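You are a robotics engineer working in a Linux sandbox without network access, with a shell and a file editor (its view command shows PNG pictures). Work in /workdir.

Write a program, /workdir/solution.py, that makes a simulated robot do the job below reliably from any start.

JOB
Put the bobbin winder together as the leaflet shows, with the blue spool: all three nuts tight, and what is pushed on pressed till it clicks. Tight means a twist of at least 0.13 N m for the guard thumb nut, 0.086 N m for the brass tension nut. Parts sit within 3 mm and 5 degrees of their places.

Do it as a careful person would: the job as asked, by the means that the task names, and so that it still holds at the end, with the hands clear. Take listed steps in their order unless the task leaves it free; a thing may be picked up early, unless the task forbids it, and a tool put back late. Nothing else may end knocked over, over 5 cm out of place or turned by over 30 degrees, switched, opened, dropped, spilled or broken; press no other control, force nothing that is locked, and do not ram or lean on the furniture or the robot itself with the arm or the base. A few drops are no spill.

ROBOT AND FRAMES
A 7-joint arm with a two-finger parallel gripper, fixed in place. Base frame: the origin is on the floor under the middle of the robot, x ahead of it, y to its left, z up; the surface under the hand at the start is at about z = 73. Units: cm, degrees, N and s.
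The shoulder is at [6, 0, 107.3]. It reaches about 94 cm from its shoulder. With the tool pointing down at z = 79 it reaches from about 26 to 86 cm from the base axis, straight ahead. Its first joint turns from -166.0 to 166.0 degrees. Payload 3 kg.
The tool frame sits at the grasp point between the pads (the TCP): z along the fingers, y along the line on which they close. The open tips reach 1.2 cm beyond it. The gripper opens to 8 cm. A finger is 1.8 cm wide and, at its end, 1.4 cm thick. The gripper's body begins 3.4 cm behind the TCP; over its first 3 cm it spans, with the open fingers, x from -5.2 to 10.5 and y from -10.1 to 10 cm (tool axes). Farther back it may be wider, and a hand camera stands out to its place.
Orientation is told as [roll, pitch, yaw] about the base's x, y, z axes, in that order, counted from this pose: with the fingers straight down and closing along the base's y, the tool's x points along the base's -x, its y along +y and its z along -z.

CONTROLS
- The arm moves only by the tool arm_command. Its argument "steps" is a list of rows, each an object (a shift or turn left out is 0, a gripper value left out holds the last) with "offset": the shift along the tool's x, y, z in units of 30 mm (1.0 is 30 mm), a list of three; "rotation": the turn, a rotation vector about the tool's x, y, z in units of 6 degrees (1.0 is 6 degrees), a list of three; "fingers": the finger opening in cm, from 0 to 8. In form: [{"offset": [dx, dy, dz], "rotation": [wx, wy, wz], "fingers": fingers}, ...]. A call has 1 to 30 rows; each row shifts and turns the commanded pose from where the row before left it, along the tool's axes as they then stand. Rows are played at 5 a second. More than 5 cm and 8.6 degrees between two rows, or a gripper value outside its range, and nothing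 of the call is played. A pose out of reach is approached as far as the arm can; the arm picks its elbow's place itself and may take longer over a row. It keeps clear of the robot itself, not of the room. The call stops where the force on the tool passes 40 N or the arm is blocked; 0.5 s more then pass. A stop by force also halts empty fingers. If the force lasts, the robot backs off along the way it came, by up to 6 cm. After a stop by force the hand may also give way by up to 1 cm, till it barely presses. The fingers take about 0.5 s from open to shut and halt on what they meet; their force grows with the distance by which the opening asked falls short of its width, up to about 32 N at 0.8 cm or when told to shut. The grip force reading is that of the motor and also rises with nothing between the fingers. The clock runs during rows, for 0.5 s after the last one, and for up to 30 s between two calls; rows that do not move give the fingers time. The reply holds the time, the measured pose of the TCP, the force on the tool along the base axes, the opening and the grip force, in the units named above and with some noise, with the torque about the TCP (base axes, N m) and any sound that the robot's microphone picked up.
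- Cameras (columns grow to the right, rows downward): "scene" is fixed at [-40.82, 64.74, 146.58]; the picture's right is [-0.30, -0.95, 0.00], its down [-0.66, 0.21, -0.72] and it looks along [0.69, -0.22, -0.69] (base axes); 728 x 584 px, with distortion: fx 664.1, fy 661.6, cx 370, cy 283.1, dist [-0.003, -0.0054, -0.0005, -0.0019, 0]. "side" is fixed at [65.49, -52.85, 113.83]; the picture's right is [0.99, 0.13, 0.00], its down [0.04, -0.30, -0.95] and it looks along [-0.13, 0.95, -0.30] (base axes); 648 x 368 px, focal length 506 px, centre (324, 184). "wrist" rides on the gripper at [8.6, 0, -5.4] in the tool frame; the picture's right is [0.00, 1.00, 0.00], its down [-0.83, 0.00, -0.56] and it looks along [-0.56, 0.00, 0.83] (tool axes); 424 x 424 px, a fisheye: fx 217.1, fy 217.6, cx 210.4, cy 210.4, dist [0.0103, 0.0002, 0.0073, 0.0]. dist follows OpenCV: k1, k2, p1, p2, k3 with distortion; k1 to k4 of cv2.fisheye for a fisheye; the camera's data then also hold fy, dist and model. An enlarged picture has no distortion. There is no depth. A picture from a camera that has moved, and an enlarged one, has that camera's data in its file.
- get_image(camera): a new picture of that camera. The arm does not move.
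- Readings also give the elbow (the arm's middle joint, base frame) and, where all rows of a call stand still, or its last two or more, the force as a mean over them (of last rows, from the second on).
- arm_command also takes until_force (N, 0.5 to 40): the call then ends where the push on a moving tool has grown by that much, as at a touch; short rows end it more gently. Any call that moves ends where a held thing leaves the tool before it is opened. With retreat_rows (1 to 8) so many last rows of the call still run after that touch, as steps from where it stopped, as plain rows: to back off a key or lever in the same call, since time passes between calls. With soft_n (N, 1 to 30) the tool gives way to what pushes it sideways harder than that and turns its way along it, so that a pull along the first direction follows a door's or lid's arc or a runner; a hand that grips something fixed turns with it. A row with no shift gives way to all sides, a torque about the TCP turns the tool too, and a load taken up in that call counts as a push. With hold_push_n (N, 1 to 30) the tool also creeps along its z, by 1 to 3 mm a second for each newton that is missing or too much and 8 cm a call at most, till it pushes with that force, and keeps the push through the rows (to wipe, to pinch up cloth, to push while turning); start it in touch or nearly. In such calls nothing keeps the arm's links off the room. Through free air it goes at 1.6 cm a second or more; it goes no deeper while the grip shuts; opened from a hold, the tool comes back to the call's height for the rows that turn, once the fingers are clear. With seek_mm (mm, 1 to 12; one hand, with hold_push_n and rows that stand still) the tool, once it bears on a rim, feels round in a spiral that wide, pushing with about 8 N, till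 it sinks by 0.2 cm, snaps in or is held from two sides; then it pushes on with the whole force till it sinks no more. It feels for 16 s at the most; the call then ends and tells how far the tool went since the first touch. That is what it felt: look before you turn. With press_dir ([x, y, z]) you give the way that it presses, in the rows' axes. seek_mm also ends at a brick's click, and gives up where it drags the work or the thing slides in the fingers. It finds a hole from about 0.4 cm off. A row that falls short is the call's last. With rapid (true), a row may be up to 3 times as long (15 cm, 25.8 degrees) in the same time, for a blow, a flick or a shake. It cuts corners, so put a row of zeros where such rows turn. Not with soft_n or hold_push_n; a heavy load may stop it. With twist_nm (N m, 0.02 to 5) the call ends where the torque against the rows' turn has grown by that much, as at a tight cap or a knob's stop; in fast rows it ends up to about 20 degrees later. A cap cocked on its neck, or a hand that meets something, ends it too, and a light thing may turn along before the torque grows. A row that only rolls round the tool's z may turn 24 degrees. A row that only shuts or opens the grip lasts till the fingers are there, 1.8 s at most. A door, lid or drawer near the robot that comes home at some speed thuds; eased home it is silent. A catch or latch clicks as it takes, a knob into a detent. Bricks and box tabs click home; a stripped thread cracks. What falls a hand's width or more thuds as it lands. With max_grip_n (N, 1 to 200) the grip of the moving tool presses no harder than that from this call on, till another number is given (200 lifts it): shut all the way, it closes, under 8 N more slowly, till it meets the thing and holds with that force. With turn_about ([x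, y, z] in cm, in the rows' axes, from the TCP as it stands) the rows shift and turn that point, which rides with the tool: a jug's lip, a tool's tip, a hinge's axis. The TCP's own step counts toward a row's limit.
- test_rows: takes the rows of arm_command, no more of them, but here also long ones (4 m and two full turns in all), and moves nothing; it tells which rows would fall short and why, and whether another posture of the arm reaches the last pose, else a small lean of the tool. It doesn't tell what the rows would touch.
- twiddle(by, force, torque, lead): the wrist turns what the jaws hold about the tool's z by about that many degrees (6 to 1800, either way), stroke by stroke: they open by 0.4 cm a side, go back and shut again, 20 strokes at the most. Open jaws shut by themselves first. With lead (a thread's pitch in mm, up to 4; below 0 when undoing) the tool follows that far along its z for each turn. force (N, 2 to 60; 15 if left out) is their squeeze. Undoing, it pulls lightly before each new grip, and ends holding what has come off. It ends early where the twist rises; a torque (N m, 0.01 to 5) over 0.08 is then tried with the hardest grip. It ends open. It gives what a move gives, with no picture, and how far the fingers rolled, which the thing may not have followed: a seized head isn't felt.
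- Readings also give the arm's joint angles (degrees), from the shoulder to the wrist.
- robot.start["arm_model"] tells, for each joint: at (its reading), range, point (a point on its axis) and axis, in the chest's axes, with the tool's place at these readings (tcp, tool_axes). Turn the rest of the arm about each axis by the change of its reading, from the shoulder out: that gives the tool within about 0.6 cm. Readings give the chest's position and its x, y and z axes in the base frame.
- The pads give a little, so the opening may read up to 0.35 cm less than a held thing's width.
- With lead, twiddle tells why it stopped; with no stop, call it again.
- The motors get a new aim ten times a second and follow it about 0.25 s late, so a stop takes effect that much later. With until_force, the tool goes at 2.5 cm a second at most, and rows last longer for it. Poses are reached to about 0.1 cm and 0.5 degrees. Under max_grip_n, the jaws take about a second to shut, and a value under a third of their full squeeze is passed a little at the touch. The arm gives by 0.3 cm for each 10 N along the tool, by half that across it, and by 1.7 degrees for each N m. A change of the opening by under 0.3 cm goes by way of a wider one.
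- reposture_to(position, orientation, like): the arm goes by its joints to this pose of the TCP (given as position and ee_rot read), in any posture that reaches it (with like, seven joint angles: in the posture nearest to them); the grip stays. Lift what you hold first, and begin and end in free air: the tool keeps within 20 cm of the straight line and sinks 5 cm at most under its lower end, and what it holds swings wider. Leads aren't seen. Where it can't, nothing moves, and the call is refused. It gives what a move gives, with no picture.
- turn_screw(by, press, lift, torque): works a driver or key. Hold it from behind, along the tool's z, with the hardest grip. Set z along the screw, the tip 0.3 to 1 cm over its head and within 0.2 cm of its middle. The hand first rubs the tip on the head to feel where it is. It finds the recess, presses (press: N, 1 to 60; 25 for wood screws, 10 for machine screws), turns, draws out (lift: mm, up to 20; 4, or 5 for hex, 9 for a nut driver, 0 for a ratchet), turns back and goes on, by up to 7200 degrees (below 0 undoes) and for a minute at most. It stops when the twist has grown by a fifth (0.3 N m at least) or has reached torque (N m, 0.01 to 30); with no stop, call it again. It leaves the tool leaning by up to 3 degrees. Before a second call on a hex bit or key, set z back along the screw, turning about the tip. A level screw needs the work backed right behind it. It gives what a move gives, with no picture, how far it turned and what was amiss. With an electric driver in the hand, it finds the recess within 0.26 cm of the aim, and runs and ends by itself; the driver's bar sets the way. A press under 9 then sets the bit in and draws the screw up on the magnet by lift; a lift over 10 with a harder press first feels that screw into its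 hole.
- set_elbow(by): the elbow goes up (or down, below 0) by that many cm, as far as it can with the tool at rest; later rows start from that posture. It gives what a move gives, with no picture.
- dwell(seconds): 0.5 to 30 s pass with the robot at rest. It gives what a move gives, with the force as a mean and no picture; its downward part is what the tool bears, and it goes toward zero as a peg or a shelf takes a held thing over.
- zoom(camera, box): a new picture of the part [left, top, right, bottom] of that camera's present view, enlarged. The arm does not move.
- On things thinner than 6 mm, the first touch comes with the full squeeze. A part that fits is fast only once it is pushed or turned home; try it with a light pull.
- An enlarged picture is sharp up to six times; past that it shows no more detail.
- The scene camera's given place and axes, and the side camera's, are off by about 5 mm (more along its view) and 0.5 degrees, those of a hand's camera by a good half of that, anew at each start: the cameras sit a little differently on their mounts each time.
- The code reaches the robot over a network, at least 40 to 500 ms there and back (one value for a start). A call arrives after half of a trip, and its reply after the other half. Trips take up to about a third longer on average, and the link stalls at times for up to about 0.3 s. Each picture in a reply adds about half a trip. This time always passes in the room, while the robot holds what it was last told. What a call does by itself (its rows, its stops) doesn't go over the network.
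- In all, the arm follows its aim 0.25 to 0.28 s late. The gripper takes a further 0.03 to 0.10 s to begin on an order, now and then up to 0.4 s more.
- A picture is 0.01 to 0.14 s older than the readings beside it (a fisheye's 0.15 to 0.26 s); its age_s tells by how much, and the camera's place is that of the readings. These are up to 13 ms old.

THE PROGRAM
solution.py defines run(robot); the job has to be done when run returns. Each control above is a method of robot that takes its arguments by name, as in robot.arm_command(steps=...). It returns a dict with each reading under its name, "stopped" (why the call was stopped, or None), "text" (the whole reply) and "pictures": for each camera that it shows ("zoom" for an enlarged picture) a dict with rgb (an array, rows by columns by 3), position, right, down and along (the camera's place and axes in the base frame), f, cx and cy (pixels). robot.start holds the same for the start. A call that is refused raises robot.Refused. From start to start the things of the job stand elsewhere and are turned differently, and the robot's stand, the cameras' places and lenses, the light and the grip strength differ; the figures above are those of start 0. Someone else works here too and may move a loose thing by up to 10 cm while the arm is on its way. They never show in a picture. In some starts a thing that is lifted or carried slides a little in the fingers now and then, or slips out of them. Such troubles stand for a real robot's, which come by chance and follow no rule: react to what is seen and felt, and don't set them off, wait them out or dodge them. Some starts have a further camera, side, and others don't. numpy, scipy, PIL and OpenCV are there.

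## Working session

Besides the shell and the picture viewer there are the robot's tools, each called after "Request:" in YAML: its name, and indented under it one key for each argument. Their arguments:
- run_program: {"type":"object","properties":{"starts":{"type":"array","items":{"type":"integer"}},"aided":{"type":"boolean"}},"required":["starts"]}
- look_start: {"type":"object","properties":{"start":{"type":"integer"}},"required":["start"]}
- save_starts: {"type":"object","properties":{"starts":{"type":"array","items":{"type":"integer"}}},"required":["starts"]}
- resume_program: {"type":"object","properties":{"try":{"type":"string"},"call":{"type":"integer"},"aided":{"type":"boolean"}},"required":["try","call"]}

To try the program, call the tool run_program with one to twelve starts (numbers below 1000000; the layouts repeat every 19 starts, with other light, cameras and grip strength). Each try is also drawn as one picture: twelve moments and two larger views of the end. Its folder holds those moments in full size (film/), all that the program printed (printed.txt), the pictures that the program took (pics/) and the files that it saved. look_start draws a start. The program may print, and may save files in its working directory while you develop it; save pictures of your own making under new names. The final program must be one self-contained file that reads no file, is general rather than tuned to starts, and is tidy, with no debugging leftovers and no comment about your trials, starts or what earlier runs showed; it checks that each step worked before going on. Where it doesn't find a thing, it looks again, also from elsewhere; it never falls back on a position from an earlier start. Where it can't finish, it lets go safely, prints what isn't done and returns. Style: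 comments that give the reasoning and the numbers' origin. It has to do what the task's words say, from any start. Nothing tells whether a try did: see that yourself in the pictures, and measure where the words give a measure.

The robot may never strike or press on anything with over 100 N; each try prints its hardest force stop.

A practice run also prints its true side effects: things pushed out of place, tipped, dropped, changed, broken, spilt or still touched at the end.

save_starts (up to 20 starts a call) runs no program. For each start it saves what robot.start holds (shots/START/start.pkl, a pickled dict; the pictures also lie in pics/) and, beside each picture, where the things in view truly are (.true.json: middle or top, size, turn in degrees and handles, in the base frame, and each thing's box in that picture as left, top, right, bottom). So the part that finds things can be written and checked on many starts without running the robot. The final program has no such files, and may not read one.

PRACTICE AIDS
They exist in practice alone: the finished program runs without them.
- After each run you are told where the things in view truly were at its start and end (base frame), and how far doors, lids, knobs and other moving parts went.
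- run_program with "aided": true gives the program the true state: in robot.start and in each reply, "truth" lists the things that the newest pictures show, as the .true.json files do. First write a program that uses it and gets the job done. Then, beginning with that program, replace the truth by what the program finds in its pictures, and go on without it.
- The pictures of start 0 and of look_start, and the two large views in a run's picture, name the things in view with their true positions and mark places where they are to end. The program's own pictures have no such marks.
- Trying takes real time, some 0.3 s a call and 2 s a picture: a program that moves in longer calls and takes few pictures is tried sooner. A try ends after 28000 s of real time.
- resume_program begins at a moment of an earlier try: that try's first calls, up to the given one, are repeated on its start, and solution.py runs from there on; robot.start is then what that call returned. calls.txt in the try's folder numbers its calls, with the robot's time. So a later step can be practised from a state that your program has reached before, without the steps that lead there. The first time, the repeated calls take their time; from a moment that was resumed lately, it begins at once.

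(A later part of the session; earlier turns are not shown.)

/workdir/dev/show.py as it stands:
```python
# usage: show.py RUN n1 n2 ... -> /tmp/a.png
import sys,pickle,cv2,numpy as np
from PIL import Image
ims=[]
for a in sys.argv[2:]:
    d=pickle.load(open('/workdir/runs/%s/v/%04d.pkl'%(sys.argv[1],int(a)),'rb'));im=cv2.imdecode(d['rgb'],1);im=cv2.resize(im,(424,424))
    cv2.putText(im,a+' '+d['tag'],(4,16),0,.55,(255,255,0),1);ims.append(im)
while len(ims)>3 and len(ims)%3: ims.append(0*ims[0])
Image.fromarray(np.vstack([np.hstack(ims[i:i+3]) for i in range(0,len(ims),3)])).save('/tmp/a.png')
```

```bash
cd /workdir; f=runs/033_start149/log.txt; n=$(grep -n "STEP 12" $f | cut -d: -f1); m=$(grep -n "STEP 14" $f | cut -d: -f1); sed -n "$n,${m}p" $f | grep -vE "^   #[0-9]+ (t=|test|look (pick|hold|guide|body|seed|find))|REVIEW" | cut -c1-200; grep -E "SEAT (blue|spool cap)|PUSH" $f | tail -12;  grep -n -B12 "#869 look seat" $f | cut -c1-200; for k in "felt pad" "blue spool" "spool cap" "spool pin"; do echo $k; grep -h "SEAT $k" runs/03[13]*/log.txt | sed 's/.*\[//; s/\].*//' | awk '{printf "%s ", $3}'; echo; done
```

```text
STEP 12 spool pin call 693 t 1142.3 cpu 70.98
MOVE spool pin [11.49 59.55 74.05] tilt 0.4 yaw -43.0 r 59.8 (2.2, 8.9) (False, np.int64(225), 0, 0, 0, 0) None
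MEASURE spool pin [11.47 59.56 74.01] tilt 0.0 yaw -43.0 moved [-0.01  0.02 -0.04] 0.87
MEASURE spool pin [11.47 59.57 74.01] tilt 0.0 yaw -43.0 moved [-0.01  0.01  0.  ] 0.9
GRIP spool pin 0.52 0.6 21.8 miss [-0.08  0.12 -0.01] [0.   0.   0.02]
BODY [-0.03 -0.03  0.  ] -0.03 0.78 410
GUIDE [-0.   -0.02 -0.  ] 0.9 137
HOLD spool pin [ 0.05 -0.   -0.01] [-0.02 -0.39  0.  ] 0.82
MISS [-0.    0.06  0.1 ]
SLIDE 0.84
PUSH 4.0 0.8
PUSH 7.0 0.5
PUSH 7.0 0.47
PUSH 10.0 0.37
PUSH 13.0 0.02
   #724 look seat [29.82 55.34 81.91] 5.88
SEAT spool pin [-0.01 -0.02  0.12] -0.01 0.82
   #726 look close [29.84 55.34 82.13] 5.0
   #728 look close [29.84 55.34 82.13] 5.0
NOTE close spool pin [29.82 55.35 77.37] tilt 0.8 yaw 111.2 [0.8, 0.8]
STEP 13 felt pad call 728 t 1198.1 cpu 71.78
MOVE felt pad [ 5.23 65.96 74.65] tilt 0.6 yaw -49.7 r 65.97 (0.0, 0.4) (False, np.int64(210), 0, 0, 0, 0) None
MEASURE felt pad [ 5.22 65.98 74.61] tilt 0.0 yaw -49.7 moved [-0.01  0.01 -0.03] 0.91
MEASURE felt pad [ 5.22 66.   74.61] tilt 0.0 yaw -49.7 moved [ 0.    0.02 -0.  ] 0.89
GRIP felt pad 3.81 4.0 21.8 miss [-0.02  0.03 -0.08] [-0.05 -0.01  0.  ]
BODY [ 0.01 -0.01  0.  ] -0.08 0.77 563
GUIDE [-0.06  0.06  0.  ] 0.72 82
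HOLD felt pad [-0.01  0.   -0.11] [-2.28  0.22 -0.01] 0.87
MISS [-0.02  0.03  0.05]
SLIDE 0.11
   #753 look seat [29.79 55.46 79.71] 3.21
SEAT felt pad [-0.03  0.07 -0.02] -8.94 0.9
STEP 14 blue spool call 753 t 1234.4 cpu 72.57
SEAT blue spool [ 0.01 -0.06  0.27] -2.55 0.82
PUSH 4.0 0.27
SEAT blue spool [ 0.01 -0.04  0.25] 19.88 0.81
PUSH 4.0 0.25
SEAT blue spool [-0.02  0.    0.24] -13.59 0.81
SEAT blue spool [-0.    0.04  0.2 ] -29.17 0.77
SEAT blue spool [0.03 0.01 0.23] -18.34 0.8
SEAT blue spool [-0.03  0.06  0.19] 76.31 0.81
PUSH 4.0 0.34
PUSH 7.0 0.34
PUSH 10.0 0.05
SEAT spool cap [ 0.04 -0.06  0.02] -0.2 0.86
1165-HOLD blue spool [ 0.03  0.   -0.02] [-0.19 -0.19 -0.  ] 0.8
1166-   #861 t=1408 mv {'steps': 1}  [29.62, 55.61, 92.43] [0.4, 0.9, 112.3] F [0.2, 0.1, 0.5] gap 3.28 21.4 
1167-   #862 t=1410 mv {'steps': 4, 'until_force': 6.0}  [29.41, 55.51, 91.1] [0.4, 0.9, 112.3] F [-0.5, 0.5, 0.4] gap 3.28 21.8 ['mean force: [0.11, 0.16, -0.46]']
1168-   #863 t=1411 mv {'steps': 3, 'until_force': 6.0}  [29.66, 55.61, 90.48] [0.4, 0.9, 111.8] F [0.5, 0.6, -0.9] gap 3.28 21.7 ['mean force: [-0.1, -0.08, -0.42]']
1169-MISS [0.02 0.03 0.1 ]
1170-   #864 t=1417 mv {'steps': 30, 'until_force': 3.0, 'soft_n': 2.0}  [29.69, 55.54, 84.51] [0.4, 0.9, 111.8] F [0.5, 0.4, 0.1] gap 3.28 21.7 
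1171-   #865 t=1419 mv {'steps': 7, 'until_force': 3.0, 'soft_n': 2.0}  [29.68, 55.51, 83.77] [-0.1, 1.0, 111.8] F [0.4, 0.5, 0.4] gap 3.28 22.3 ["stopped in row 6: the force on the tool changed by as
1172-SLIDE 0.29
1173-   #866 t=1421 mv {'steps': 8, 'hold_push_n': 4.0, 'press_dir': [-0.0055, 0.0081, 1.0], 'soft_n': 2.0}  [29.69, 55.53, 83.75] [-0.1, 1.0, 111.8] F [0.3, -0.3, 3.7] gap 3.28 21.8 ['mean force: [-0
1174-PUSH 4.0 0.27
1175-   #867 t=1423 mv {'steps': 2} f=4.28 [29.69, 55.53, 83.74] [-0.1, 1.0, 111.8] F [0.5, 0.9, 0.0] gap 4.28 0.0 ['mean force: [-0.15, -0.12, -0.03]']
1176-   #868 t=1426 mv {'steps': 8, 'until_force': 6.0}  [29.7, 55.41, 88.02] [-0.1, 1.0, 111.8] F [-0.6, 0.5, -0.1] gap 4.28 0.1 ['mean force: [0.1, 0.1, 0.08]']
1177:   #869 look seat [29.65 55.39 82.51] 4.31
felt pad
-0.02 -0.03 -0.07 -0.04 0.05 -0.03 -0.01 -0.01 -0.03 -0.02 -0.02 0.01 -0.04 -0.07 -0.01 0. -0.06 -0.05 -0.01 -0.01 
blue spool
-0.02 -0. -0.03 0.02 0.07 0.02 0.03 0. 0.04 0.06 0.27 0.29 0.27 0.25 0.24 0.2 0.23 0.19 0. -0.01 -0.02 -0. 0.06 -0.01 -0. -0.01 -0.05 
spool cap
0.05 0.05 0.01 0.04 0.03 0.08 0.07 0.03 0.04 0.07 0.02 0.04 0.01 0.02 0.04 0.06 0.02 0.03 0.04 -0.01 
spool pin
0.06 0.08 -0. -0. 0.03 0.01 0.04 0.09 0.07 0.1 0.12 0.11 0.05 -0. 0.07 0.05 -0. 0.04 0.08 0.01 
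```

```bash
cd /workdir; sed -n 1,135p src/i_plans.py; sed -n 205,345p src/i_plans.py
```

```text
# ----------------------------------------------------------------------------------------------
# Choosing how to take a part and where to put it. Lower costs are better.
# ----------------------------------------------------------------------------------------------

# `way` is the part's kind, or one of its other ways. `yaw` is about the way the fingers close. `lean` counts
# from the part's axis, but from the vertical in a `rough` grip, which only serves to carry. Where room or reach
# is lacking, the guard is taken off its middle (`shift`), and any part with the pads' edge (`short`) or askew.
Grip = collections.namedtuple('Grip', 'way rough yaw lean shift short skew')
LEANS = (0, 7, 15, 25, 35, 45, 53, 62)
STEEPEST = 56                       # tilted farther than this, the hand meets the table
HAND_ROOM = 0.3                     # the least that the hand keeps from anything
RELEASE = 0.8                       # how much wider than a part the fingers open to let it go


def bare_grip(thing, grip):
    """The tool's pose for a grip, without regard to what is in the way, and the part's width between the pads."""
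    kind, pose, wish = grip.way, thing.pose, heading(grip.yaw)
    if kind.symmetry == 1:
        line = pose.R[:, 1]
    elif 12 < pose.tilt < 168:      # the hand is 20 cm wide, so only a level line leaves it room
        line = unit(cross(Z, pose.axis))
    else:
        line = unit(wish - (wish @ pose.axis) * pose.axis)
    line = turn(Z * grip.skew) @ line * np.sign(line @ wish)
    up = Z if grip.rough else pose.axis
    down = unit((up @ line) * line - up)
    R = np.column_stack([cross(line, down), line, down]) @ turn(-Y * grip.lean)
    pivot, width, skew = pose((grip.shift, 0, kind.pivot)), kind.width, np.radians(abs(grip.skew))
    if kind.symmetry == 1:
        width = (width + 1.4 * np.sin(skew)) / np.cos(skew)
    elif skew:
        across = (pose(thing.shape.corners) - pivot) @ line
        pivot, width = pivot + line * (across.max() + across.min()) / 2, np.ptp(across)
    return Pose(pivot - (kind.tips + TIP - kind.pivot) * R[:, 2] - grip.short * unit(flat(R[:, 2])), R), width


def pad_cover(thing, grip, tool):
    """The length of the part that the pads cover; their edge may miss a round part's middle by a little."""
    low, high = grip.way.band
    line = tool.local(thing.pose([(grip.shift, 0, z) for z in np.linspace(low, high, 40)]))
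    beyond = min(0.1 * grip.way.width, 0.3) * (grip.short > 0)
    covered = (np.abs(line[:, 0]) < 0.85 + beyond) & (line[:, 2] > TIP - PAD) & (line[:, 2] < TIP + beyond)
    return (high - low) * covered.mean()


def take(room, thing, grip, hand_room=HAND_ROOM):
    """(cost, tool's pose, opening) of a grip raised till the fingertips are free, or None if it has no room."""
    options, (lowest, width) = [], bare_grip(thing, grip)
    for opening, cost in ((min(width + 1.6, 8.0), 0.0), (min(width + 0.9, 8.0), 0.5)):
        tool, fingers = lowest, np.vstack([finger_skin(round(gap, 1)) for gap in (opening, min(width + 0.5, 8.0))])
        for _ in range(6):
            lacking = 0.15 - room.clearance(tool(fingers), enough=0.15)
            if lacking < 0.03:
                break
            tool, cost = tool.shifted(Z * lacking), cost + lacking
        if lacking >= 0.03 or pad_cover(thing, grip, tool) < min(0.35, np.ptp(grip.way.band) / 2):
            continue
        hand = room.clearance(tool(HAND), enough=1.5)
        if hand >= hand_room and within_reach(tool, -0.2):
            beside = room.clearance(tool(fingers) + 0.6 * Z, [thing], 0.7)
            options.append((cost + (1.5 - hand) + 4 * (0.7 - beside), tool, opening))
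    return min(options, key=lambda option: option[0], default=None)


def posture_cost(tool):
    """Grows with the tool's tilt, towards the ends of joint 7's range and of the reach, and with a straight wrist."""
    stretch, twist, bend = posture(tool)
    twist = abs(twist - np.mean(TWIST_RANGE)) / (np.ptp(TWIST_RANGE) / 2)
    return (angle_between(tool.axis, -Z) / 15 + twist ** 2 + 20 * max(0.0, twist - 1) + max(0.0, stretch - 70.8)
            + max(0.0, STRAIGHT_WRIST + 5 - bend) / 8)


def cheapest_first(candidates, weigh):
    """Takes (cost so far, item) pairs and yields what `weigh` makes of the items, as (further cost, ...),
    cheapest first. An item is only weighed when it might be the next."""
    waiting = []
    for cost, item in [*sorted(candidates, key=lambda candidate: candidate[0]), (np.inf, None)]:
        waiting.sort(key=lambda entry: entry[0])
        while waiting and waiting[0][0] <= cost:
            yield waiting.pop(0)[1]
        weighed = item is not None and weigh(item)
        if weighed:
            waiting.append((cost + weighed[0], (item, *weighed[1:])))


def grips(room, thing, most_lean, rough, makeshift):
    """Yields (grip, tool's pose, opening) for the grips that have room, `makeshift` ones included or not."""
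    pose, shifts, skews = thing.pose, [0], [0]
    if thing.kind.symmetry == 1:
        yaws, shifts, skews = pose.yaw + np.array([-90, 90]), (0, -2.5, 2.5, -5, 5), (0, -15, 15, -28, 28)
    elif 12 < pose.tilt < 168:
        yaws, skews = bearing(pose.axis) + np.array([-90, 90]), (0, -20, 20, -40, 40, -60, 60, 90)
        if thing.shape is SPOOL_PIN:    # as it swings square between the pads, it would lever the winder aside
            skews = [0]
    else:
        yaws = np.arange(0, 360, 15)
    leans = {side * lean for lean in LEANS for side in (-1, 1) if lean <= most_lean}
    choices = itertools.product(thing.kind.ways if rough else [thing.kind], [rough], yaws, leans, shifts,
                                *(((0, 0.5), skews) if makeshift else ([0], [0])))
    tools = {grip: bare_grip(thing, grip)[0] for grip in itertools.starmap(Grip, choices)}
    return cheapest_first([(posture_cost(tool) + abs(grip.lean) / 30 * (not rough) + abs(grip.shift) / 3
                            + 4 * grip.short + abs(grip.skew) / 8, grip) for grip, tool in tools.items()
                           if angle_between(tool.axis, -Z) < STEEPEST and within_reach(tool, -0.3)],
                          lambda grip: take(room, thing, grip))


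def gripped(thing, grip, tool):
    """The part's pose in the tool's frame once the pads have centred and squared it. A round part is
    as good one way round as another, so its y is taken to run from pad to pad."""
    hold = tool.inverse() * thing.pose
    if grip.skew or grip.short:
        return hold
    pivot = hold((grip.shift, 0, grip.way.pivot))
    hold = hold.turned(turn_vector(swing(hold.axis, hold.axis * (1, 0, 1))), pivot)
    if thing.kind.symmetry == 1:
        hold = hold.turned(turn_vector(swing(hold.R[:, 1], Y * np.sign(hold.R[1, 1]))), pivot)
    elif not thing.kind.symmetry:
        hold = Pose(hold.p, np.column_stack([cross(Y, hold.axis), Y, hold.axis]))
    return hold.shifted(-Y * pivot[1])


class Place:
    """Where a part is to be put. Its pose may be turned about the vertical by any of `yaws`, a dict of their
    costs. `depth` is how far it slides onto a pin or into a hole on the way down, or 0 on open ground, and
    `guide` is the shape and pose of what has that pin or hole. A place on the winder is told with the
    pose of its `body`."""

    def __init__(self, pose, yaws, depth=0.0, guide=None, body=None):
        self.pose, self.yaws, self.depth, self.guide, self.body = pose, yaws, depth, guide, body

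    def move(self, motion):
        self.pose, self.guide = motion * self.pose, (self.guide[0], motion * self.guide[1])

    def follow(self, body):
        self.move(body * self.body.inverse())
    return [Place(standing(spot, azimuth(spot) + twist), yaws) for spot in open_spots(room, thing)]


def lying(shape, R, spot):
    """The pose at which a shape that is turned by R touches the ground over a spot."""
    pose = Pose((0, 0, 0), R)
    return pose.shifted(spot - flat(pose(shape.middle)) - Z * shape.lowest(pose))


def righting_tilts(thing):
    """Tilts from which a fallen part topples nearer to upright than it is, with 12 degrees to spare; the best first."""
    if thing.kind.symmetry or thing.shape in SPIGOTS:
        return []
    rests, tilts = toppling(thing.shape), []
    for rest in resting_tilts(thing.shape):
        if rest < thing.pose.tilt - 30:
            limit = np.flatnonzero(rests == rest)[-1] - 12
            tilts += [(rest + limit) / 2, limit]
    return tilts


def tilted_rests(room, thing, tilt):
    """Places for a part at a tilt about the line between the pads."""
    return [Place(lying(thing.shape, turn(Y * side * tilt), spot), ANY_YAW)
            for spot in open_spots(room, thing, 4) for side in (-1, 1)]


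def nearer_rests(room, thing):
    """Places for a part just as it lies. With its top towards the robot, the hand can best lean over it."""
    return [Place(lying(thing.shape, turn(Z * (azimuth(spot) + 180 - bearing(thing.pose.axis))) @ thing.pose.R, spot),
                  {yaw: abs(wrap(yaw)) / 20 * (45 < thing.pose.tilt < 168) for yaw in ANY_YAW})
            for spot in open_spots(room, thing)]


# The part's pose (one that is alike at both ends may be seen the other way up), how it is taken, where it
# goes (None for its seat) and the tool's pose there.
Move = collections.namedtuple('Move', 'pose grip tool place there')


@contextlib.contextmanager
def supposing(thing, pose):
    """Plans as if a thing were elsewhere."""
    known, thing.pose = thing.pose, pose
    try:
        yield
    finally:
        thing.pose = known


def best_move(room, thing, step, regripped, approve, carry=True):
    """The best approved way to get a part nearer to its seat, or None: straight there; else to stand somewhere
    for a better grip; else to be turned over; else to be carried to where one of these will work."""
    poses = [thing.pose]
    if thing.either_way:
        poses.append(flipped(thing.shape, thing.pose))
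        poses = sorted((pose for pose in poses if pose.tilt < 110),
                       key=lambda pose: pose.axis @ heading(azimuth(pose.p)))

    @functools.cache
    def leads_on(place, yaw):
        pose = place.turned(thing, yaw)
        same = norm(pose(thing.shape.middle) - thing.middle) < 3.0 and angle_between(pose.axis, thing.pose.axis) < 20
        if same or leads_on.cache_info().currsize > 12:     # each of these looks ahead takes seconds
            return False
        with supposing(thing, pose):
            return best_move(room, thing, step, True, lambda move: True, False) is not None

    def first(find_places, most_lean, rough=False, carrying=False):
        for pose in poses:
            with supposing(thing, pose):
                places, hopeless = None, set()
                for grip, tool, _ in grips(room, thing, most_lean, rough, carrying):
                    places = find_places() if places is None else places
                    hold = tool.inverse() * pose if carrying else gripped(thing, grip, tool)
                    thing.width = bare_grip(thing, grip)[1]
                    for place in places:
                        # What a lean allows at a place doesn't depend on the side from which a round part was taken.
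                        alike = place, grip.way, round(bearing(hold.axis[[0, 2]]) / 4)
                        if alike in hopeless and not carrying and not thing.kind.symmetry:
                            continue
                        yaw, there = next((found for found in itertools.islice(placings(room, thing, hold, place), 4)
                                           if not carrying or leads_on(place, found[0])), (None, None))
                        if there is None:
                            hopeless.add(alike)
                            continue
                        if carrying:    # the place is told by the hold as the pads leave it, and only one yaw leads on
                            place = Place(there * gripped(thing, grip, tool), {0: 0.0, -15: 5.0, 15: 5.0})
                        move = Move(pose, grip, tool, place, there)
                        if approve(move):
                            return move
        return None

    # The tilt of a small, squat part in the fingers is hard to see, so it should be known from the start.
    if poses[0].tilt < (4 if thing.shape.squat and not thing.kind.symmetry else 12):
        move = first(lambda: [seat(room, step)], 45 if regripped else 15)
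        if move:
            return move._replace(place=None)
    move = first(lambda: upright_rests(room, thing, step), 62)
    with supposing(thing, poses[0]):
        tilts = righting_tilts(thing)
    for tilt in tilts:
        move = move or first(lambda: tilted_rests(room, thing, tilt), 53, rough=True)
    return move or (first(lambda: nearer_rests(room, thing), 53, rough=True, carrying=True) if carry else None)


def nudges(room, thing):
    """Yields the tool's poses at the start and the end of pushes with shut fingers that slide a part to
    where it can be taken."""
    shape, fingers = thing.shape, finger_skin(0.0)
    points, floor = thing.pose(shape.corners) + 0.25 * Z, shape.lowest(thing.pose)
    touching = min(room.clearance(points, [thing]), 0.0) - 0.05

    def behind(way, yaw, lean, aside):
        tool = hand_pose(thing.middle + aside * cross(Z, way), yaw, lean)
        tool = tool.shifted(Z * (floor + 0.15 - tool(fingers)[:, 2].min()) - flat(TIP * tool.axis))
        while shape.distance(thing.pose.local(tool(fingers))).min() < 0.4:
            tool = tool.shifted(-0.2 * way)
        return tool

    def weigh(shift):
        way, shares = unit(shift), np.linspace(0, 1, int(norm(shift)) + 2)
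        if any(room.clearance(points + s * shift, [thing], 0.1) < touching for s in shares):
            return None
        tools = [behind(way, bearing(way) + yaw, lean, aside)
                 for yaw in range(0, 360, 90) for lean in (0, -25, 25, -35, 45) for aside in (0, -0.6, 0.6)]
        for tool in sorted(tools, key=posture_cost):
            path = [tool.shifted(s * shift) for s in shares]
            if all(within_reach(pose, -0.2) and room.clearance(pose(fingers), [thing], 0.1) >= 0.1
                   and room.clearance(pose(HAND), [thing], HAND_ROOM) >= HAND_ROOM for pose in path):
                end = thing.middle + shift
                with supposing(thing, thing.pose.shifted(shift + Z * (room.ground(end) - room.ground(thing.middle)))):
                    return next(grips(room, thing, 53, True, False), None) and (posture_cost(tool), path[0], path[-1])
        return None

    shifts = [length * heading(room.body.yaw + a) for length in (4, 7, 11) for a in range(0, 360, 15)]
    costs = [(norm(shift) / 4 + max(0.0, radius(end) - 65) / 3 + 3 * (room.ground(end) < floor - 1.0), shift)
             for shift in shifts for end in [thing.middle + shift] if room.on_table(end, 6.0)]
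    return (found[1:] for found in cheapest_first(costs, weigh))
```

```bash
cd /workdir; f=runs/033_start149/log.txt; n=$(grep -n "STEP 12" $f | cut -d: -f1); sed -n "$n,\$p" $f | grep -E "heard" | sed -E "s/'press_dir[^]]*\]//" | cut -c1-330;  echo; grep -B12 "#724 look seat" $f | sed -E "s/'press_dir[^]]*\]//"| cut -c1-250; echo; tail -24 $f | sed -E "s/'press_dir[^]]*\]//"| cut -c1-250; for s in 148 150 151 152; do n=$(grep -n "STEP 15" runs/033_start$s/log.txt | cut -d: -f1);  sed -n "$n,\$p" runs/033_start$s/log.txt | grep -E "^(PUSH|SLIDE)" | tr '\n' ';'; echo; done; python3 dev/show.py 033_start149 724 753 869 1013
```

```text
   #720 t=1183 mv {'steps': 8, 'hold_push_n': 13.0, , 'soft_n': 2.0}  [29.8, 55.62, 83.43] [0.0, -0.1, 111.1] F [-1.3, -3.9, 12.8] gap 0.53 21.7 ['mean force: [-0.84, -1.85, 10.93]', 'heard: snap']
   #1095 t=1766 mv {'steps': 8, 'hold_push_n': 10.0, , 'soft_n': 2.0}  [29.82, 55.61, 86.96] [0.2, 0.6, 111.8] F [0.3, -0.8, 8.8] gap 1.48 21.5 ['mean force: [-0.05, -0.3, 8.46]', 'heard: snap']

PUSH 4.0 0.8
   #717 t=1176 mv {'steps': 8, 'hold_push_n': 7.0, , 'soft_n': 2.0}  [29.82, 55.61, 83.91] [0.2, 0.2, 111.1] F [-0.6, -2.1, 6.0] gap 0.53 21.7 ['mean force: [-0.53, -1.65, 5.0]']
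PUSH 7.0 0.5
   #718 t=1178 mv {'steps': 8, 'hold_push_n': 7.0, , 'soft_n': 2.0}  [29.78, 55.59, 83.88] [0.0, 0.0, 111.1] F [0.9, 0.6, 5.4] gap 0.52 22.2 ['mean force: [-0.3, -1.18, 6.11]']
PUSH 7.0 0.47
   #719 t=1180 mv {'steps': 8, 'hold_push_n': 10.0, , 'soft_n': 2.0}  [29.81, 55.6, 83.78] [0.0, 0.0, 111.1] F [-0.2, -1.2, 10.7] gap 0.53 21.9 ['mean force: [-0.69, -1.22, 9.28]']
PUSH 10.0 0.37
   #720 t=1183 mv {'steps': 8, 'hold_push_n': 13.0, , 'soft_n': 2.0}  [29.8, 55.62, 83.43] [0.0, -0.1, 111.1] F [-1.3, -3.9, 12.8] gap 0.53 21.7 ['mean force: [-0.84, -1.85, 10.93]', 'heard: snap']
PUSH 13.0 0.02
   #721 t=1183 mv {'steps': 1}  [29.78, 55.61, 83.43] [0.1, 0.0, 111.1] F [-0.6, -1.2, 7.2] gap 0.52 21.8 
   #722 t=1185 mv {'steps': 2} f=1.52 [29.78, 55.62, 83.43] [0.1, 0.0, 111.1] F [0.0, 0.7, -1.3] gap 1.54 0.1 ['mean force: [-0.04, 0.11, 0.3]']
   #723 t=1188 mv {'steps': 8, 'until_force': 6.0}  [29.87, 55.54, 87.32] [0.1, 0.0, 111.1] F [-1.0, 0.9, 0.1] gap 1.54 0.0 ['mean force: [-0.28, 0.04, 0.07]']
   #724 look seat [29.82 55.34 81.91] 5.88

   #1085 look guide [29.76 55.52 86.01] 2.5
GUIDE [ 0.02 -0.02 -0.  ] 0.45 36
   #1086 look hold [29.84 55.53 89.64] 2.39
HOLD spool cap [ 0.    0.02 -0.05] [ 0.06  0.12 -0.  ] 0.9
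   #1087 t=1751 mv {'steps': 1}  [29.82, 55.57, 90.59] [0.4, 0.6, 111.8] F [1.1, 0.3, -0.2] gap 1.48 22.2 
   #1088 t=1753 mv {'steps': 4, 'until_force': 6.0}  [29.75, 55.64, 89.23] [0.3, 0.6, 111.8] F [0.8, 0.8, -0.4] gap 1.48 22.4 ['mean force: [-0.11, -0.03, -0.02]']
   #1089 t=1754 mv {'steps': 3, 'until_force': 6.0}  [29.85, 55.69, 88.66] [0.4, 0.6, 111.8] F [0.0, 0.7, 1.0] gap 1.48 22.0 ['mean force: [-0.11, 0.17, -0.02]']
   #1090 t=1755 mv {'steps': 3, 'until_force': 6.0}  [29.73, 55.65, 88.55] [0.4, 0.6, 111.8] F [0.1, 0.7, -0.2] gap 1.48 22.4 ['mean force: [0.17, 0.12, 0.01]']
   #1091 t=1756 mv {'steps': 3, 'until_force': 6.0}  [29.77, 55.53, 88.56] [0.4, 0.6, 111.8] F [-0.1, -0.2, -0.2] gap 1.48 21.8 ['mean force: [0.11, -0.18, 0.03]']
MISS [-0.03 -0.03 -0.05]
   #1092 t=1760 mv {'steps': 20, 'until_force': 3.0, 'soft_n': 2.0}  [29.77, 55.56, 87.27] [0.4, 0.6, 111.8] F [-0.2, 0.0, 0.0] gap 1.48 21.9 ["stopped in row 15: the force on the tool changed by as much as was asked; the commanded pose now lies on t
SLIDE 0.36
   #1093 t=1762 mv {'steps': 8, 'hold_push_n': 4.0, , 'soft_n': 2.0}  [29.78, 55.59, 87.25] [0.3, 0.6, 111.8] F [0.8, 0.3, 4.3] gap 1.48 22.3 ['mean force: [-0.01, -0.22, 3.93]']
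PUSH 4.0 0.34
   #1094 t=1764 mv {'steps': 8, 'hold_push_n': 7.0, , 'soft_n': 2.0}  [29.77, 55.67, 87.25] [0.2, 0.6, 111.8] F [-0.1, 0.1, 7.4] gap 1.48 22.4 ['mean force: [0.11, -0.14, 6.46]']
PUSH 7.0 0.34
   #1095 t=1766 mv {'steps': 8, 'hold_push_n': 10.0, , 'soft_n': 2.0}  [29.82, 55.61, 86.96] [0.2, 0.6, 111.8] F [0.3, -0.8, 8.8] gap 1.48 21.5 ['mean force: [-0.05, -0.3, 8.46]', 'heard: snap']
PUSH 10.0 0.05
   #1096 t=1767 mv {'steps': 1}  [29.83, 55.62, 86.96] [0.4, 0.7, 111.8] F [-1.1, -1.3, 6.7] gap 1.48 22.1 
   #1097 t=1769 mv {'steps': 2} f=2.48 [29.82, 55.6, 86.96] [0.4, 0.7, 111.8] F [0.3, 0.8, 0.1] gap 2.5 0.1 ['mean force: [0.02, 0.27, 0.06]']
   #1098 t=1772 mv {'steps': 8, 'until_force': 6.0}  [29.94, 55.49, 91.14] [0.4, 0.7, 111.8] F [0.5, 1.0, 0.7] gap 2.5 0.0 ['mean force: [0.03, -0.08, -0.09]']
   #1099 look seat [29.78 55.5  85.91] 2.99
SEAT spool cap [ 0.04 -0.06  0.02] -0.2 0.86
   #1100 t=1777 mv {'steps': 16} f=8.00 [25.56, 45.83, 104.98] [0.1, -0.1, 66.8] F [0.4, 0.2, -0.2] gap 7.98 0.2 ['mean force: [-0.07, -0.02, -0.04]']
SLIDE 0.22;PUSH 4.0 0.23;PUSH 7.0 0.21;PUSH 10.0 0.11;
SLIDE 0.14;PUSH 4.0 0.16;PUSH 7.0 0.16;PUSH 10.0 0.04;
SLIDE 0.16;PUSH 4.0 0.14;PUSH 7.0 0.13;PUSH 10.0 0.04;
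SLIDE 0.12;PUSH 4.0 0.11;PUSH 7.0 0.1;PUSH 10.0 -0.0;
```

View /tmp/a.png

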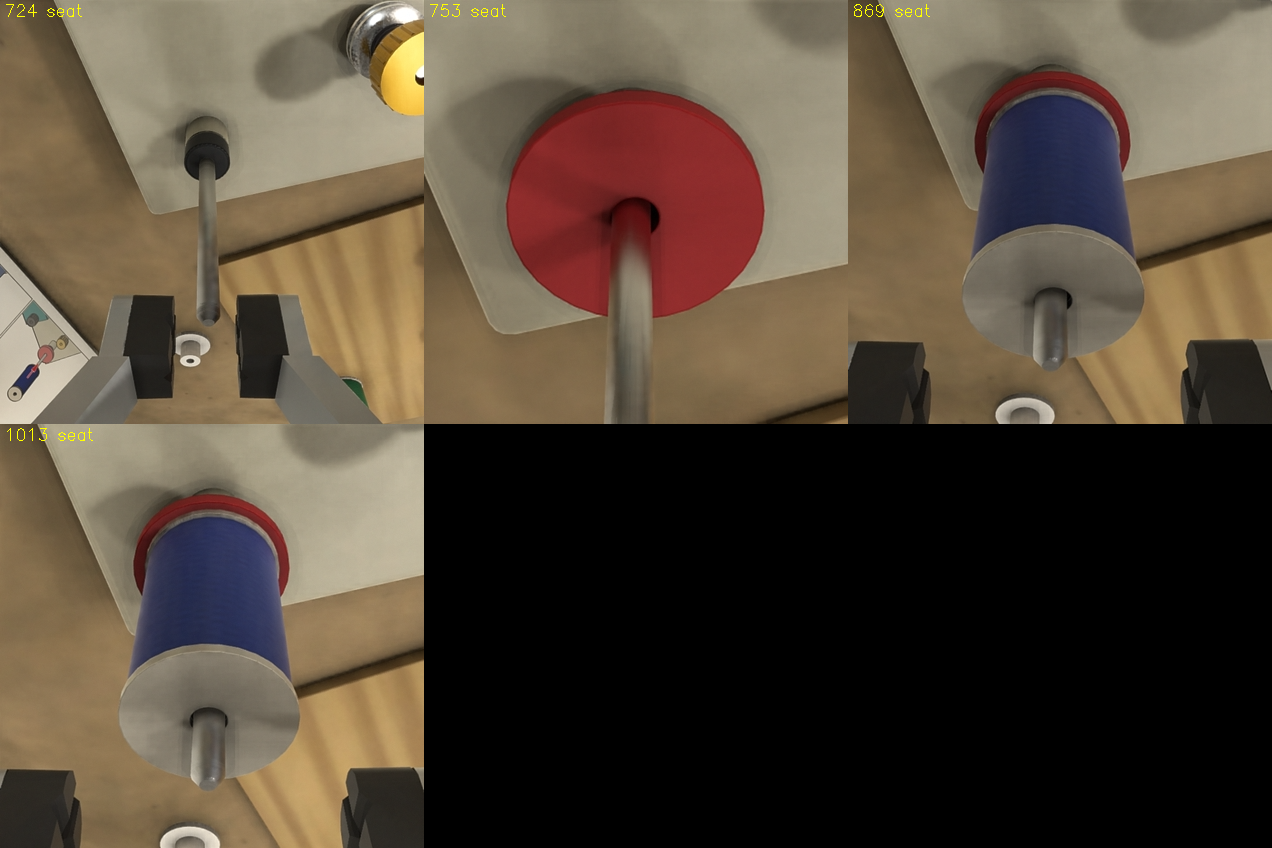

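```bash
cd /workdir; cat src/d_things.py; grep -nE "^(SPOOL|FELT|CAP|POST)" -A3 src/b_shapes.py; cat dev/show.py
```

```text
# ----------------------------------------------------------------------------------------------
# The things. Their sizes were measured by fitting these shapes to enlarged wrist pictures.
# ----------------------------------------------------------------------------------------------

TABLE = 73.0                        # the table's height as the task gives it
BODY_SIZE, BODY_HEIGHT = (12.5, 7.0), 4.2

# Places on the body, from the middle of its top; x runs to the right as the leaflet's view from above has it.
SPOOL_BOSS, POST_BOSS, TENSION_STUD = (-8.5, 3.0), (0.5, -4.5), (-6.0, -4.2)
PULLEY_PIN, WHEEL_PIN, KNOB_PIN = (2.5, 3.0), (6.07, 3.0), (7.5, -4.2)
GUARD_STUDS = (0.0, 3.0), (10.2, 3.0)


def stud(top):
    return (top - 0.1, 0.3), (top, 0.3, 0.2)


def pin(top):
    return (top - 0.25, 0.3), (top, 0.3, 0.12)


FITTINGS = dict(
    pieces=(lathe((1.3, 0.9), at=SPOOL_BOSS) + lathe((1.3, 0.9), at=POST_BOSS)
            + lathe(*stud(3.0), at=GUARD_STUDS[0]) + lathe(*stud(3.0), at=GUARD_STUDS[1])
            + lathe((0.2, 0.465), *pin(1.33), at=PULLEY_PIN) + lathe((0.2, 0.57), *pin(1.77), at=WHEEL_PIN)
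            + lathe((0.2, 0.59), *pin(1.33), at=KNOB_PIN) + lathe((0.78, 0.9), *stud(4.0), at=TENSION_STUD)),
    holes=[(*SPOOL_BOSS, 1.3, 0.445, 1), (*POST_BOSS, 1.3, 0.445, 1)])
SWITCH = (1.5, -7.25, -2.5, -1.0, 1.1, 0.25)        # on the front wall; the hand has to keep off it
BODY = Shape(**FITTINGS, boxes=[(0, 0, -BODY_HEIGHT, 0, *BODY_SIZE), SWITCH])
# The case's edges are rounded, so exact fits go by the fittings alone.
BODY_TOP = Shape(**FITTINGS, spacing=0.12)

PULLEY = Shape(lathe((1.2, 1.0)), holes=bore(0.33, 0, 1.2))
WHEEL = Shape(lathe((1.0, 2.45), (2.6, 0.7), *pin(3.9)), holes=[(0, 0, 1.0, 2.1, 1)])
GUARD = Shape(boxes=[(0, 0, 0, 1.9, 6.3, 2.9)],
              holes=[(-5.1, 0, 1.9, 0.365, 1), (5.1, 0, 1.9, 0.365, 1), (0.97, 0, 1.9, 0.83, 1)])
THUMB_NUT = Shape(lathe((0.3, 0.7), (1.3, 1.1)), holes=bore(0.335, 0, 1.3))
POST = Shape(lathe((0.25, 0.19, 0.3), (1.3, 0.3), (3.5, 0.595), start=0.08), loop=(4.17, 0.49, 0.09))
KNOB = Shape(lathe((1.75, 1.38, 1.3)), holes=[(0, 0, 0, 0.4, -1)])
BOBBIN = Shape(lathe((0.1, 1.25), (1.0, 0.46), (1.1, 1.25)), holes=bore(0.32, 0, 1.1))
DISC = Shape(lathe((0.28, 1.3), start=0.12), holes=bore(0.36, 0, 0.4))
SPRING = Shape(lathe((1.4, 0.74), start=0.08), holes=bore(0.35, 0, 1.4))
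BRASS_NUT = Shape(lathe((0.3, 0.8), (1.3, 1.3)), holes=bore(0.335, 0, 1.3))
SPOOL_PIN = Shape(lathe((0.17, 0.17, 0.27), (1.2, 0.27), (2.06, 0.89), *pin(9.19)))
FELT = Shape(lathe((0.4, 2.0)), holes=bore(0.38, 0, 0.4))
SPOOL = Shape(lathe((0.17, 1.7), (5.03, 1.62), (5.2, 1.7)), holes=bore(0.36, 0, 5.2))
CAP = Shape(lathe((0.3, 1.6), (1.6, 0.8)), holes=bore(0.33, 0, 1.6))
SPIGOTS = POST, SPOOL_PIN            # these stand in a hole; all other parts go over a pin or stud

TABLE_SIZE = (61.0, 25.0)           # half the table's length, and half the depth of its near part
TABLE_BACK = 14.0                   # how much farther back, beside the leaflet, a part could still be reached
LEAFLET = Shape(boxes=[(0, 0.1, 0, 30.2, 21.0, 0.1)], spacing=0.2)
LEAFLET_LEAN = Pose((0, 0, 0), turn(-30 * X))

# The two boards, from the middle of their tops: the left has shouldered pegs and a socket, the right a socket.
BOARD_SIZE, BOARD_HEIGHT = (13.5, 14.5), 0.8
BOARD = Shape(boxes=[(0, 0, -BOARD_HEIGHT, 0, *BOARD_SIZE)], spacing=0.2)
PEGS, PEG_SHOULDER = [(10.0, -10.5), (4.0, -10.5), (0.0, -1.0)], 0.8
SOCKETS, SOCKET_FLOOR = [(9.0, -1.0), (8.5, 9.0)], 0.2
SOCKET = Shape(lathe((1.4, 1.19)), holes=[(0, 0, 1.4, 0.355, 1)])
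BOARDS = [Shape(lathe((1.4, 1.19), at=SOCKETS[0]) + lathe((0.5, 0.26), at=(-2.5, -10.5))
                + [piece for peg in PEGS for piece in lathe((PEG_SHOULDER, 0.7), (1.3, 0.26), at=peg)], BOARD.boxes),
          Shape(lathe((1.4, 1.19), at=SOCKETS[1]), BOARD.boxes)]


TIP, PAD = 1.2, 2.1                 # how far the fingers reach beyond the TCP, and the length of their pads


class Kind:
    """A kind of part. The pads hold it between the heights `band`, where it is `width` across, with the
    fingertips down to the height `tips`. `symmetry` counts the turns about its axis at which it looks
    the same (0 for a round part), a `reversible` one looks alike at both ends, and `shades` bounds its
    brightness beside the wood's. A part whose band may get out of reach when it falls over has `others`,
    further (band, width, tips) to carry it by."""

    def __init__(self, name, shape, colour, band, width, tips, symmetry=0, reversible=False, shades=(-9, 9), others=()):
        self.name, self.shape, self.colour, self.shades = name, shape, colour, shades
        self.band, self.width, self.tips = band, width, tips
        self.symmetry, self.reversible = symmetry, reversible
        self.pivot = (max(band[0], tips) + min(band[1], tips + PAD)) / 2      # the middle of what the pads cover
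        self.ways = [self, *(Kind(name, shape, colour, *other) for other in others)]


# The fingertips end about 0.25 cm short of what lies under them, where a part is taken and where it goes.
KINDS = {kind.name: kind for kind in (
    Kind('drive wheel', WHEEL, 'grey', (1.0, 2.6), 1.4, 1.25, others=[((0.0, 1.0), 4.9, -0.3)]),
    Kind('motor pulley', PULLEY, 'brass', (0.0, 1.2), 2.0, 0.25, reversible=True),
    Kind('wheel guard', GUARD, 'teal', (0.0, 1.9), 5.8, 0.3, symmetry=1),
    Kind('thumb nut', THUMB_NUT, 'grey', (0.3, 1.3), 2.25, 0.3, shades=(-9, -0.25)),
    Kind('guide post', POST, 'grey', (1.25, 3.5), 1.2, 1.55, symmetry=2),
    Kind('speed knob', KNOB, 'red', (0.0, 1.75), 2.76, 0.3),
    Kind('bobbin', BOBBIN, 'grey', (0.0, 1.1), 2.5, 0.15, reversible=True),
    Kind('tension disc', DISC, 'grey', (0.0, 0.4), 2.6, -0.3, reversible=True),
    Kind('spring', SPRING, 'grey', (0.0, 1.4), 1.5, 0.25, reversible=True),
    Kind('brass nut', BRASS_NUT, 'brass', (0.3, 1.3), 2.65, 0.3),
    Kind('spool pin', SPOOL_PIN, 'grey', (2.2, 8.9), 0.6, 4.9,
         others=[((1.2, 2.06), 1.78, 0.7), ((2.2, 8.9), 0.6, 2.6), ((2.2, 8.9), 0.6, 7.2)]),
    Kind('felt pad', FELT, 'red', (0.0, 0.4), 4.0, -0.3, reversible=True),
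    Kind('blue spool', SPOOL, 'blue', (0.2, 5.0), 3.3, 2.4, reversible=True),
    Kind('spool cap', CAP, 'grey', (0.3, 1.6), 1.6, 0.5, shades=(0.1, 9), others=[((0.0, 0.3), 3.2, -0.6)]),
    Kind('green spool', SPOOL, 'green', (0.2, 5.0), 3.3, 2.4, reversible=True))}


CHAMFER = 0.3       # a part that is this far past the tip of its pin can no longer miss it


class Step:
    """A part's place on the body. It meets its pin, stud or hole at height `entry` and ends at `z`. Where the
    pin would meet the palm, the hand lets go `short` of that, and the part slides down the rest by itself.
    The guard is hollow, so its holes meet the studs `later` than its rim passes the spindle."""

    def __init__(self, name, at, z, entry, clicks=False, torque=0.0, on=None, short=0.0, later=0.0):
        self.kind, self.seat, self.depth = KINDS[name], Pose((*at, z)), entry - z - short
        self.caught = self.depth - later - CHAMFER
        self.clicks, self.torque, self.on, self.short = clicks, torque, on, short


# The leaflet's steps in order. The heights are the sums of the sizes above.
STEPS = [
    Step('drive wheel', WHEEL_PIN, 0.2, 1.77),
    Step('motor pulley', PULLEY_PIN, 0.2, 1.33, clicks=True),
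    Step('wheel guard', (5.1, 3.0), 0.0, 4.1, later=2.8),
    Step('thumb nut', GUARD_STUDS[0], 1.9, 3.0, torque=0.13),
    Step('thumb nut', GUARD_STUDS[1], 1.9, 3.0, torque=0.13),
    Step('guide post', POST_BOSS, 0.05, 1.3, clicks=True),
    Step('speed knob', KNOB_PIN, 0.2, 1.33, clicks=True),
    Step('bobbin', WHEEL_PIN, 2.8, 4.1, clicks=True, on='drive wheel'),
    Step('tension disc', TENSION_STUD, 0.78, 4.0),
    Step('tension disc', TENSION_STUD, 1.18, 4.0),
    Step('spring', TENSION_STUD, 1.58, 4.0),
    Step('brass nut', TENSION_STUD, 2.98, 4.0, torque=0.086),
    Step('spool pin', SPOOL_BOSS, 0.1, 1.3, clicks=True),
    Step('felt pad', SPOOL_BOSS, 2.3, 9.3, on='spool pin', short=3.3),
    Step('blue spool', SPOOL_BOSS, 2.7, 9.3, on='spool pin'),
    Step('spool cap', SPOOL_BOSS, 7.9, 9.3, clicks=True, on='spool pin'),
]


def flipped(shape, pose):
    return pose.turned(180 * pose.R[:, 0], pose(shape.middle))


class Thing:
    def __init__(self, kind, pose=None):
        self.kind, self.shape, self.pose = kind, kind.shape, pose
        self.lost = pose is None        # then `pose`, if any, is where it was last seen
        self.width = kind.width         # between the pads, as it was last taken
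        self.either_way = kind.reversible       # till it turns out which of its ends is the foot
        self.fast = False               # it has clicked or been tightened since it was last taken

    @property
    def middle(self):
        return self.pose(self.shape.middle)

    def flip(self):
        self.pose = flipped(self.shape, self.pose)

    def seen(self, pose):
        """Takes a pose from the pictures. Where they don't tell the ends apart, the last pose does."""
        last, self.pose, self.lost = self.pose, pose, False
        if self.kind.reversible and not self.either_way and pose.axis @ last.axis < 0:
            self.flip()


# usage: show.py RUN n1 n2 ... -> /tmp/a.png
import sys,pickle,cv2,numpy as np
from PIL import Image
ims=[]
for a in sys.argv[2:]:
    d=pickle.load(open('/workdir/runs/%s/v/%04d.pkl'%(sys.argv[1],int(a)),'rb'));im=cv2.imdecode(d['rgb'],1);im=cv2.resize(im,(424,424))
    cv2.putText(im,a+' '+d['tag'],(4,16),0,.55,(255,255,0),1);ims.append(im)
while len(ims)>3 and len(ims)%3: ims.append(0*ims[0])
Image.fromarray(np.vstack([np.hstack(ims[i:i+3]) for i in range(0,len(ims),3)])).save('/tmp/a.png')
```

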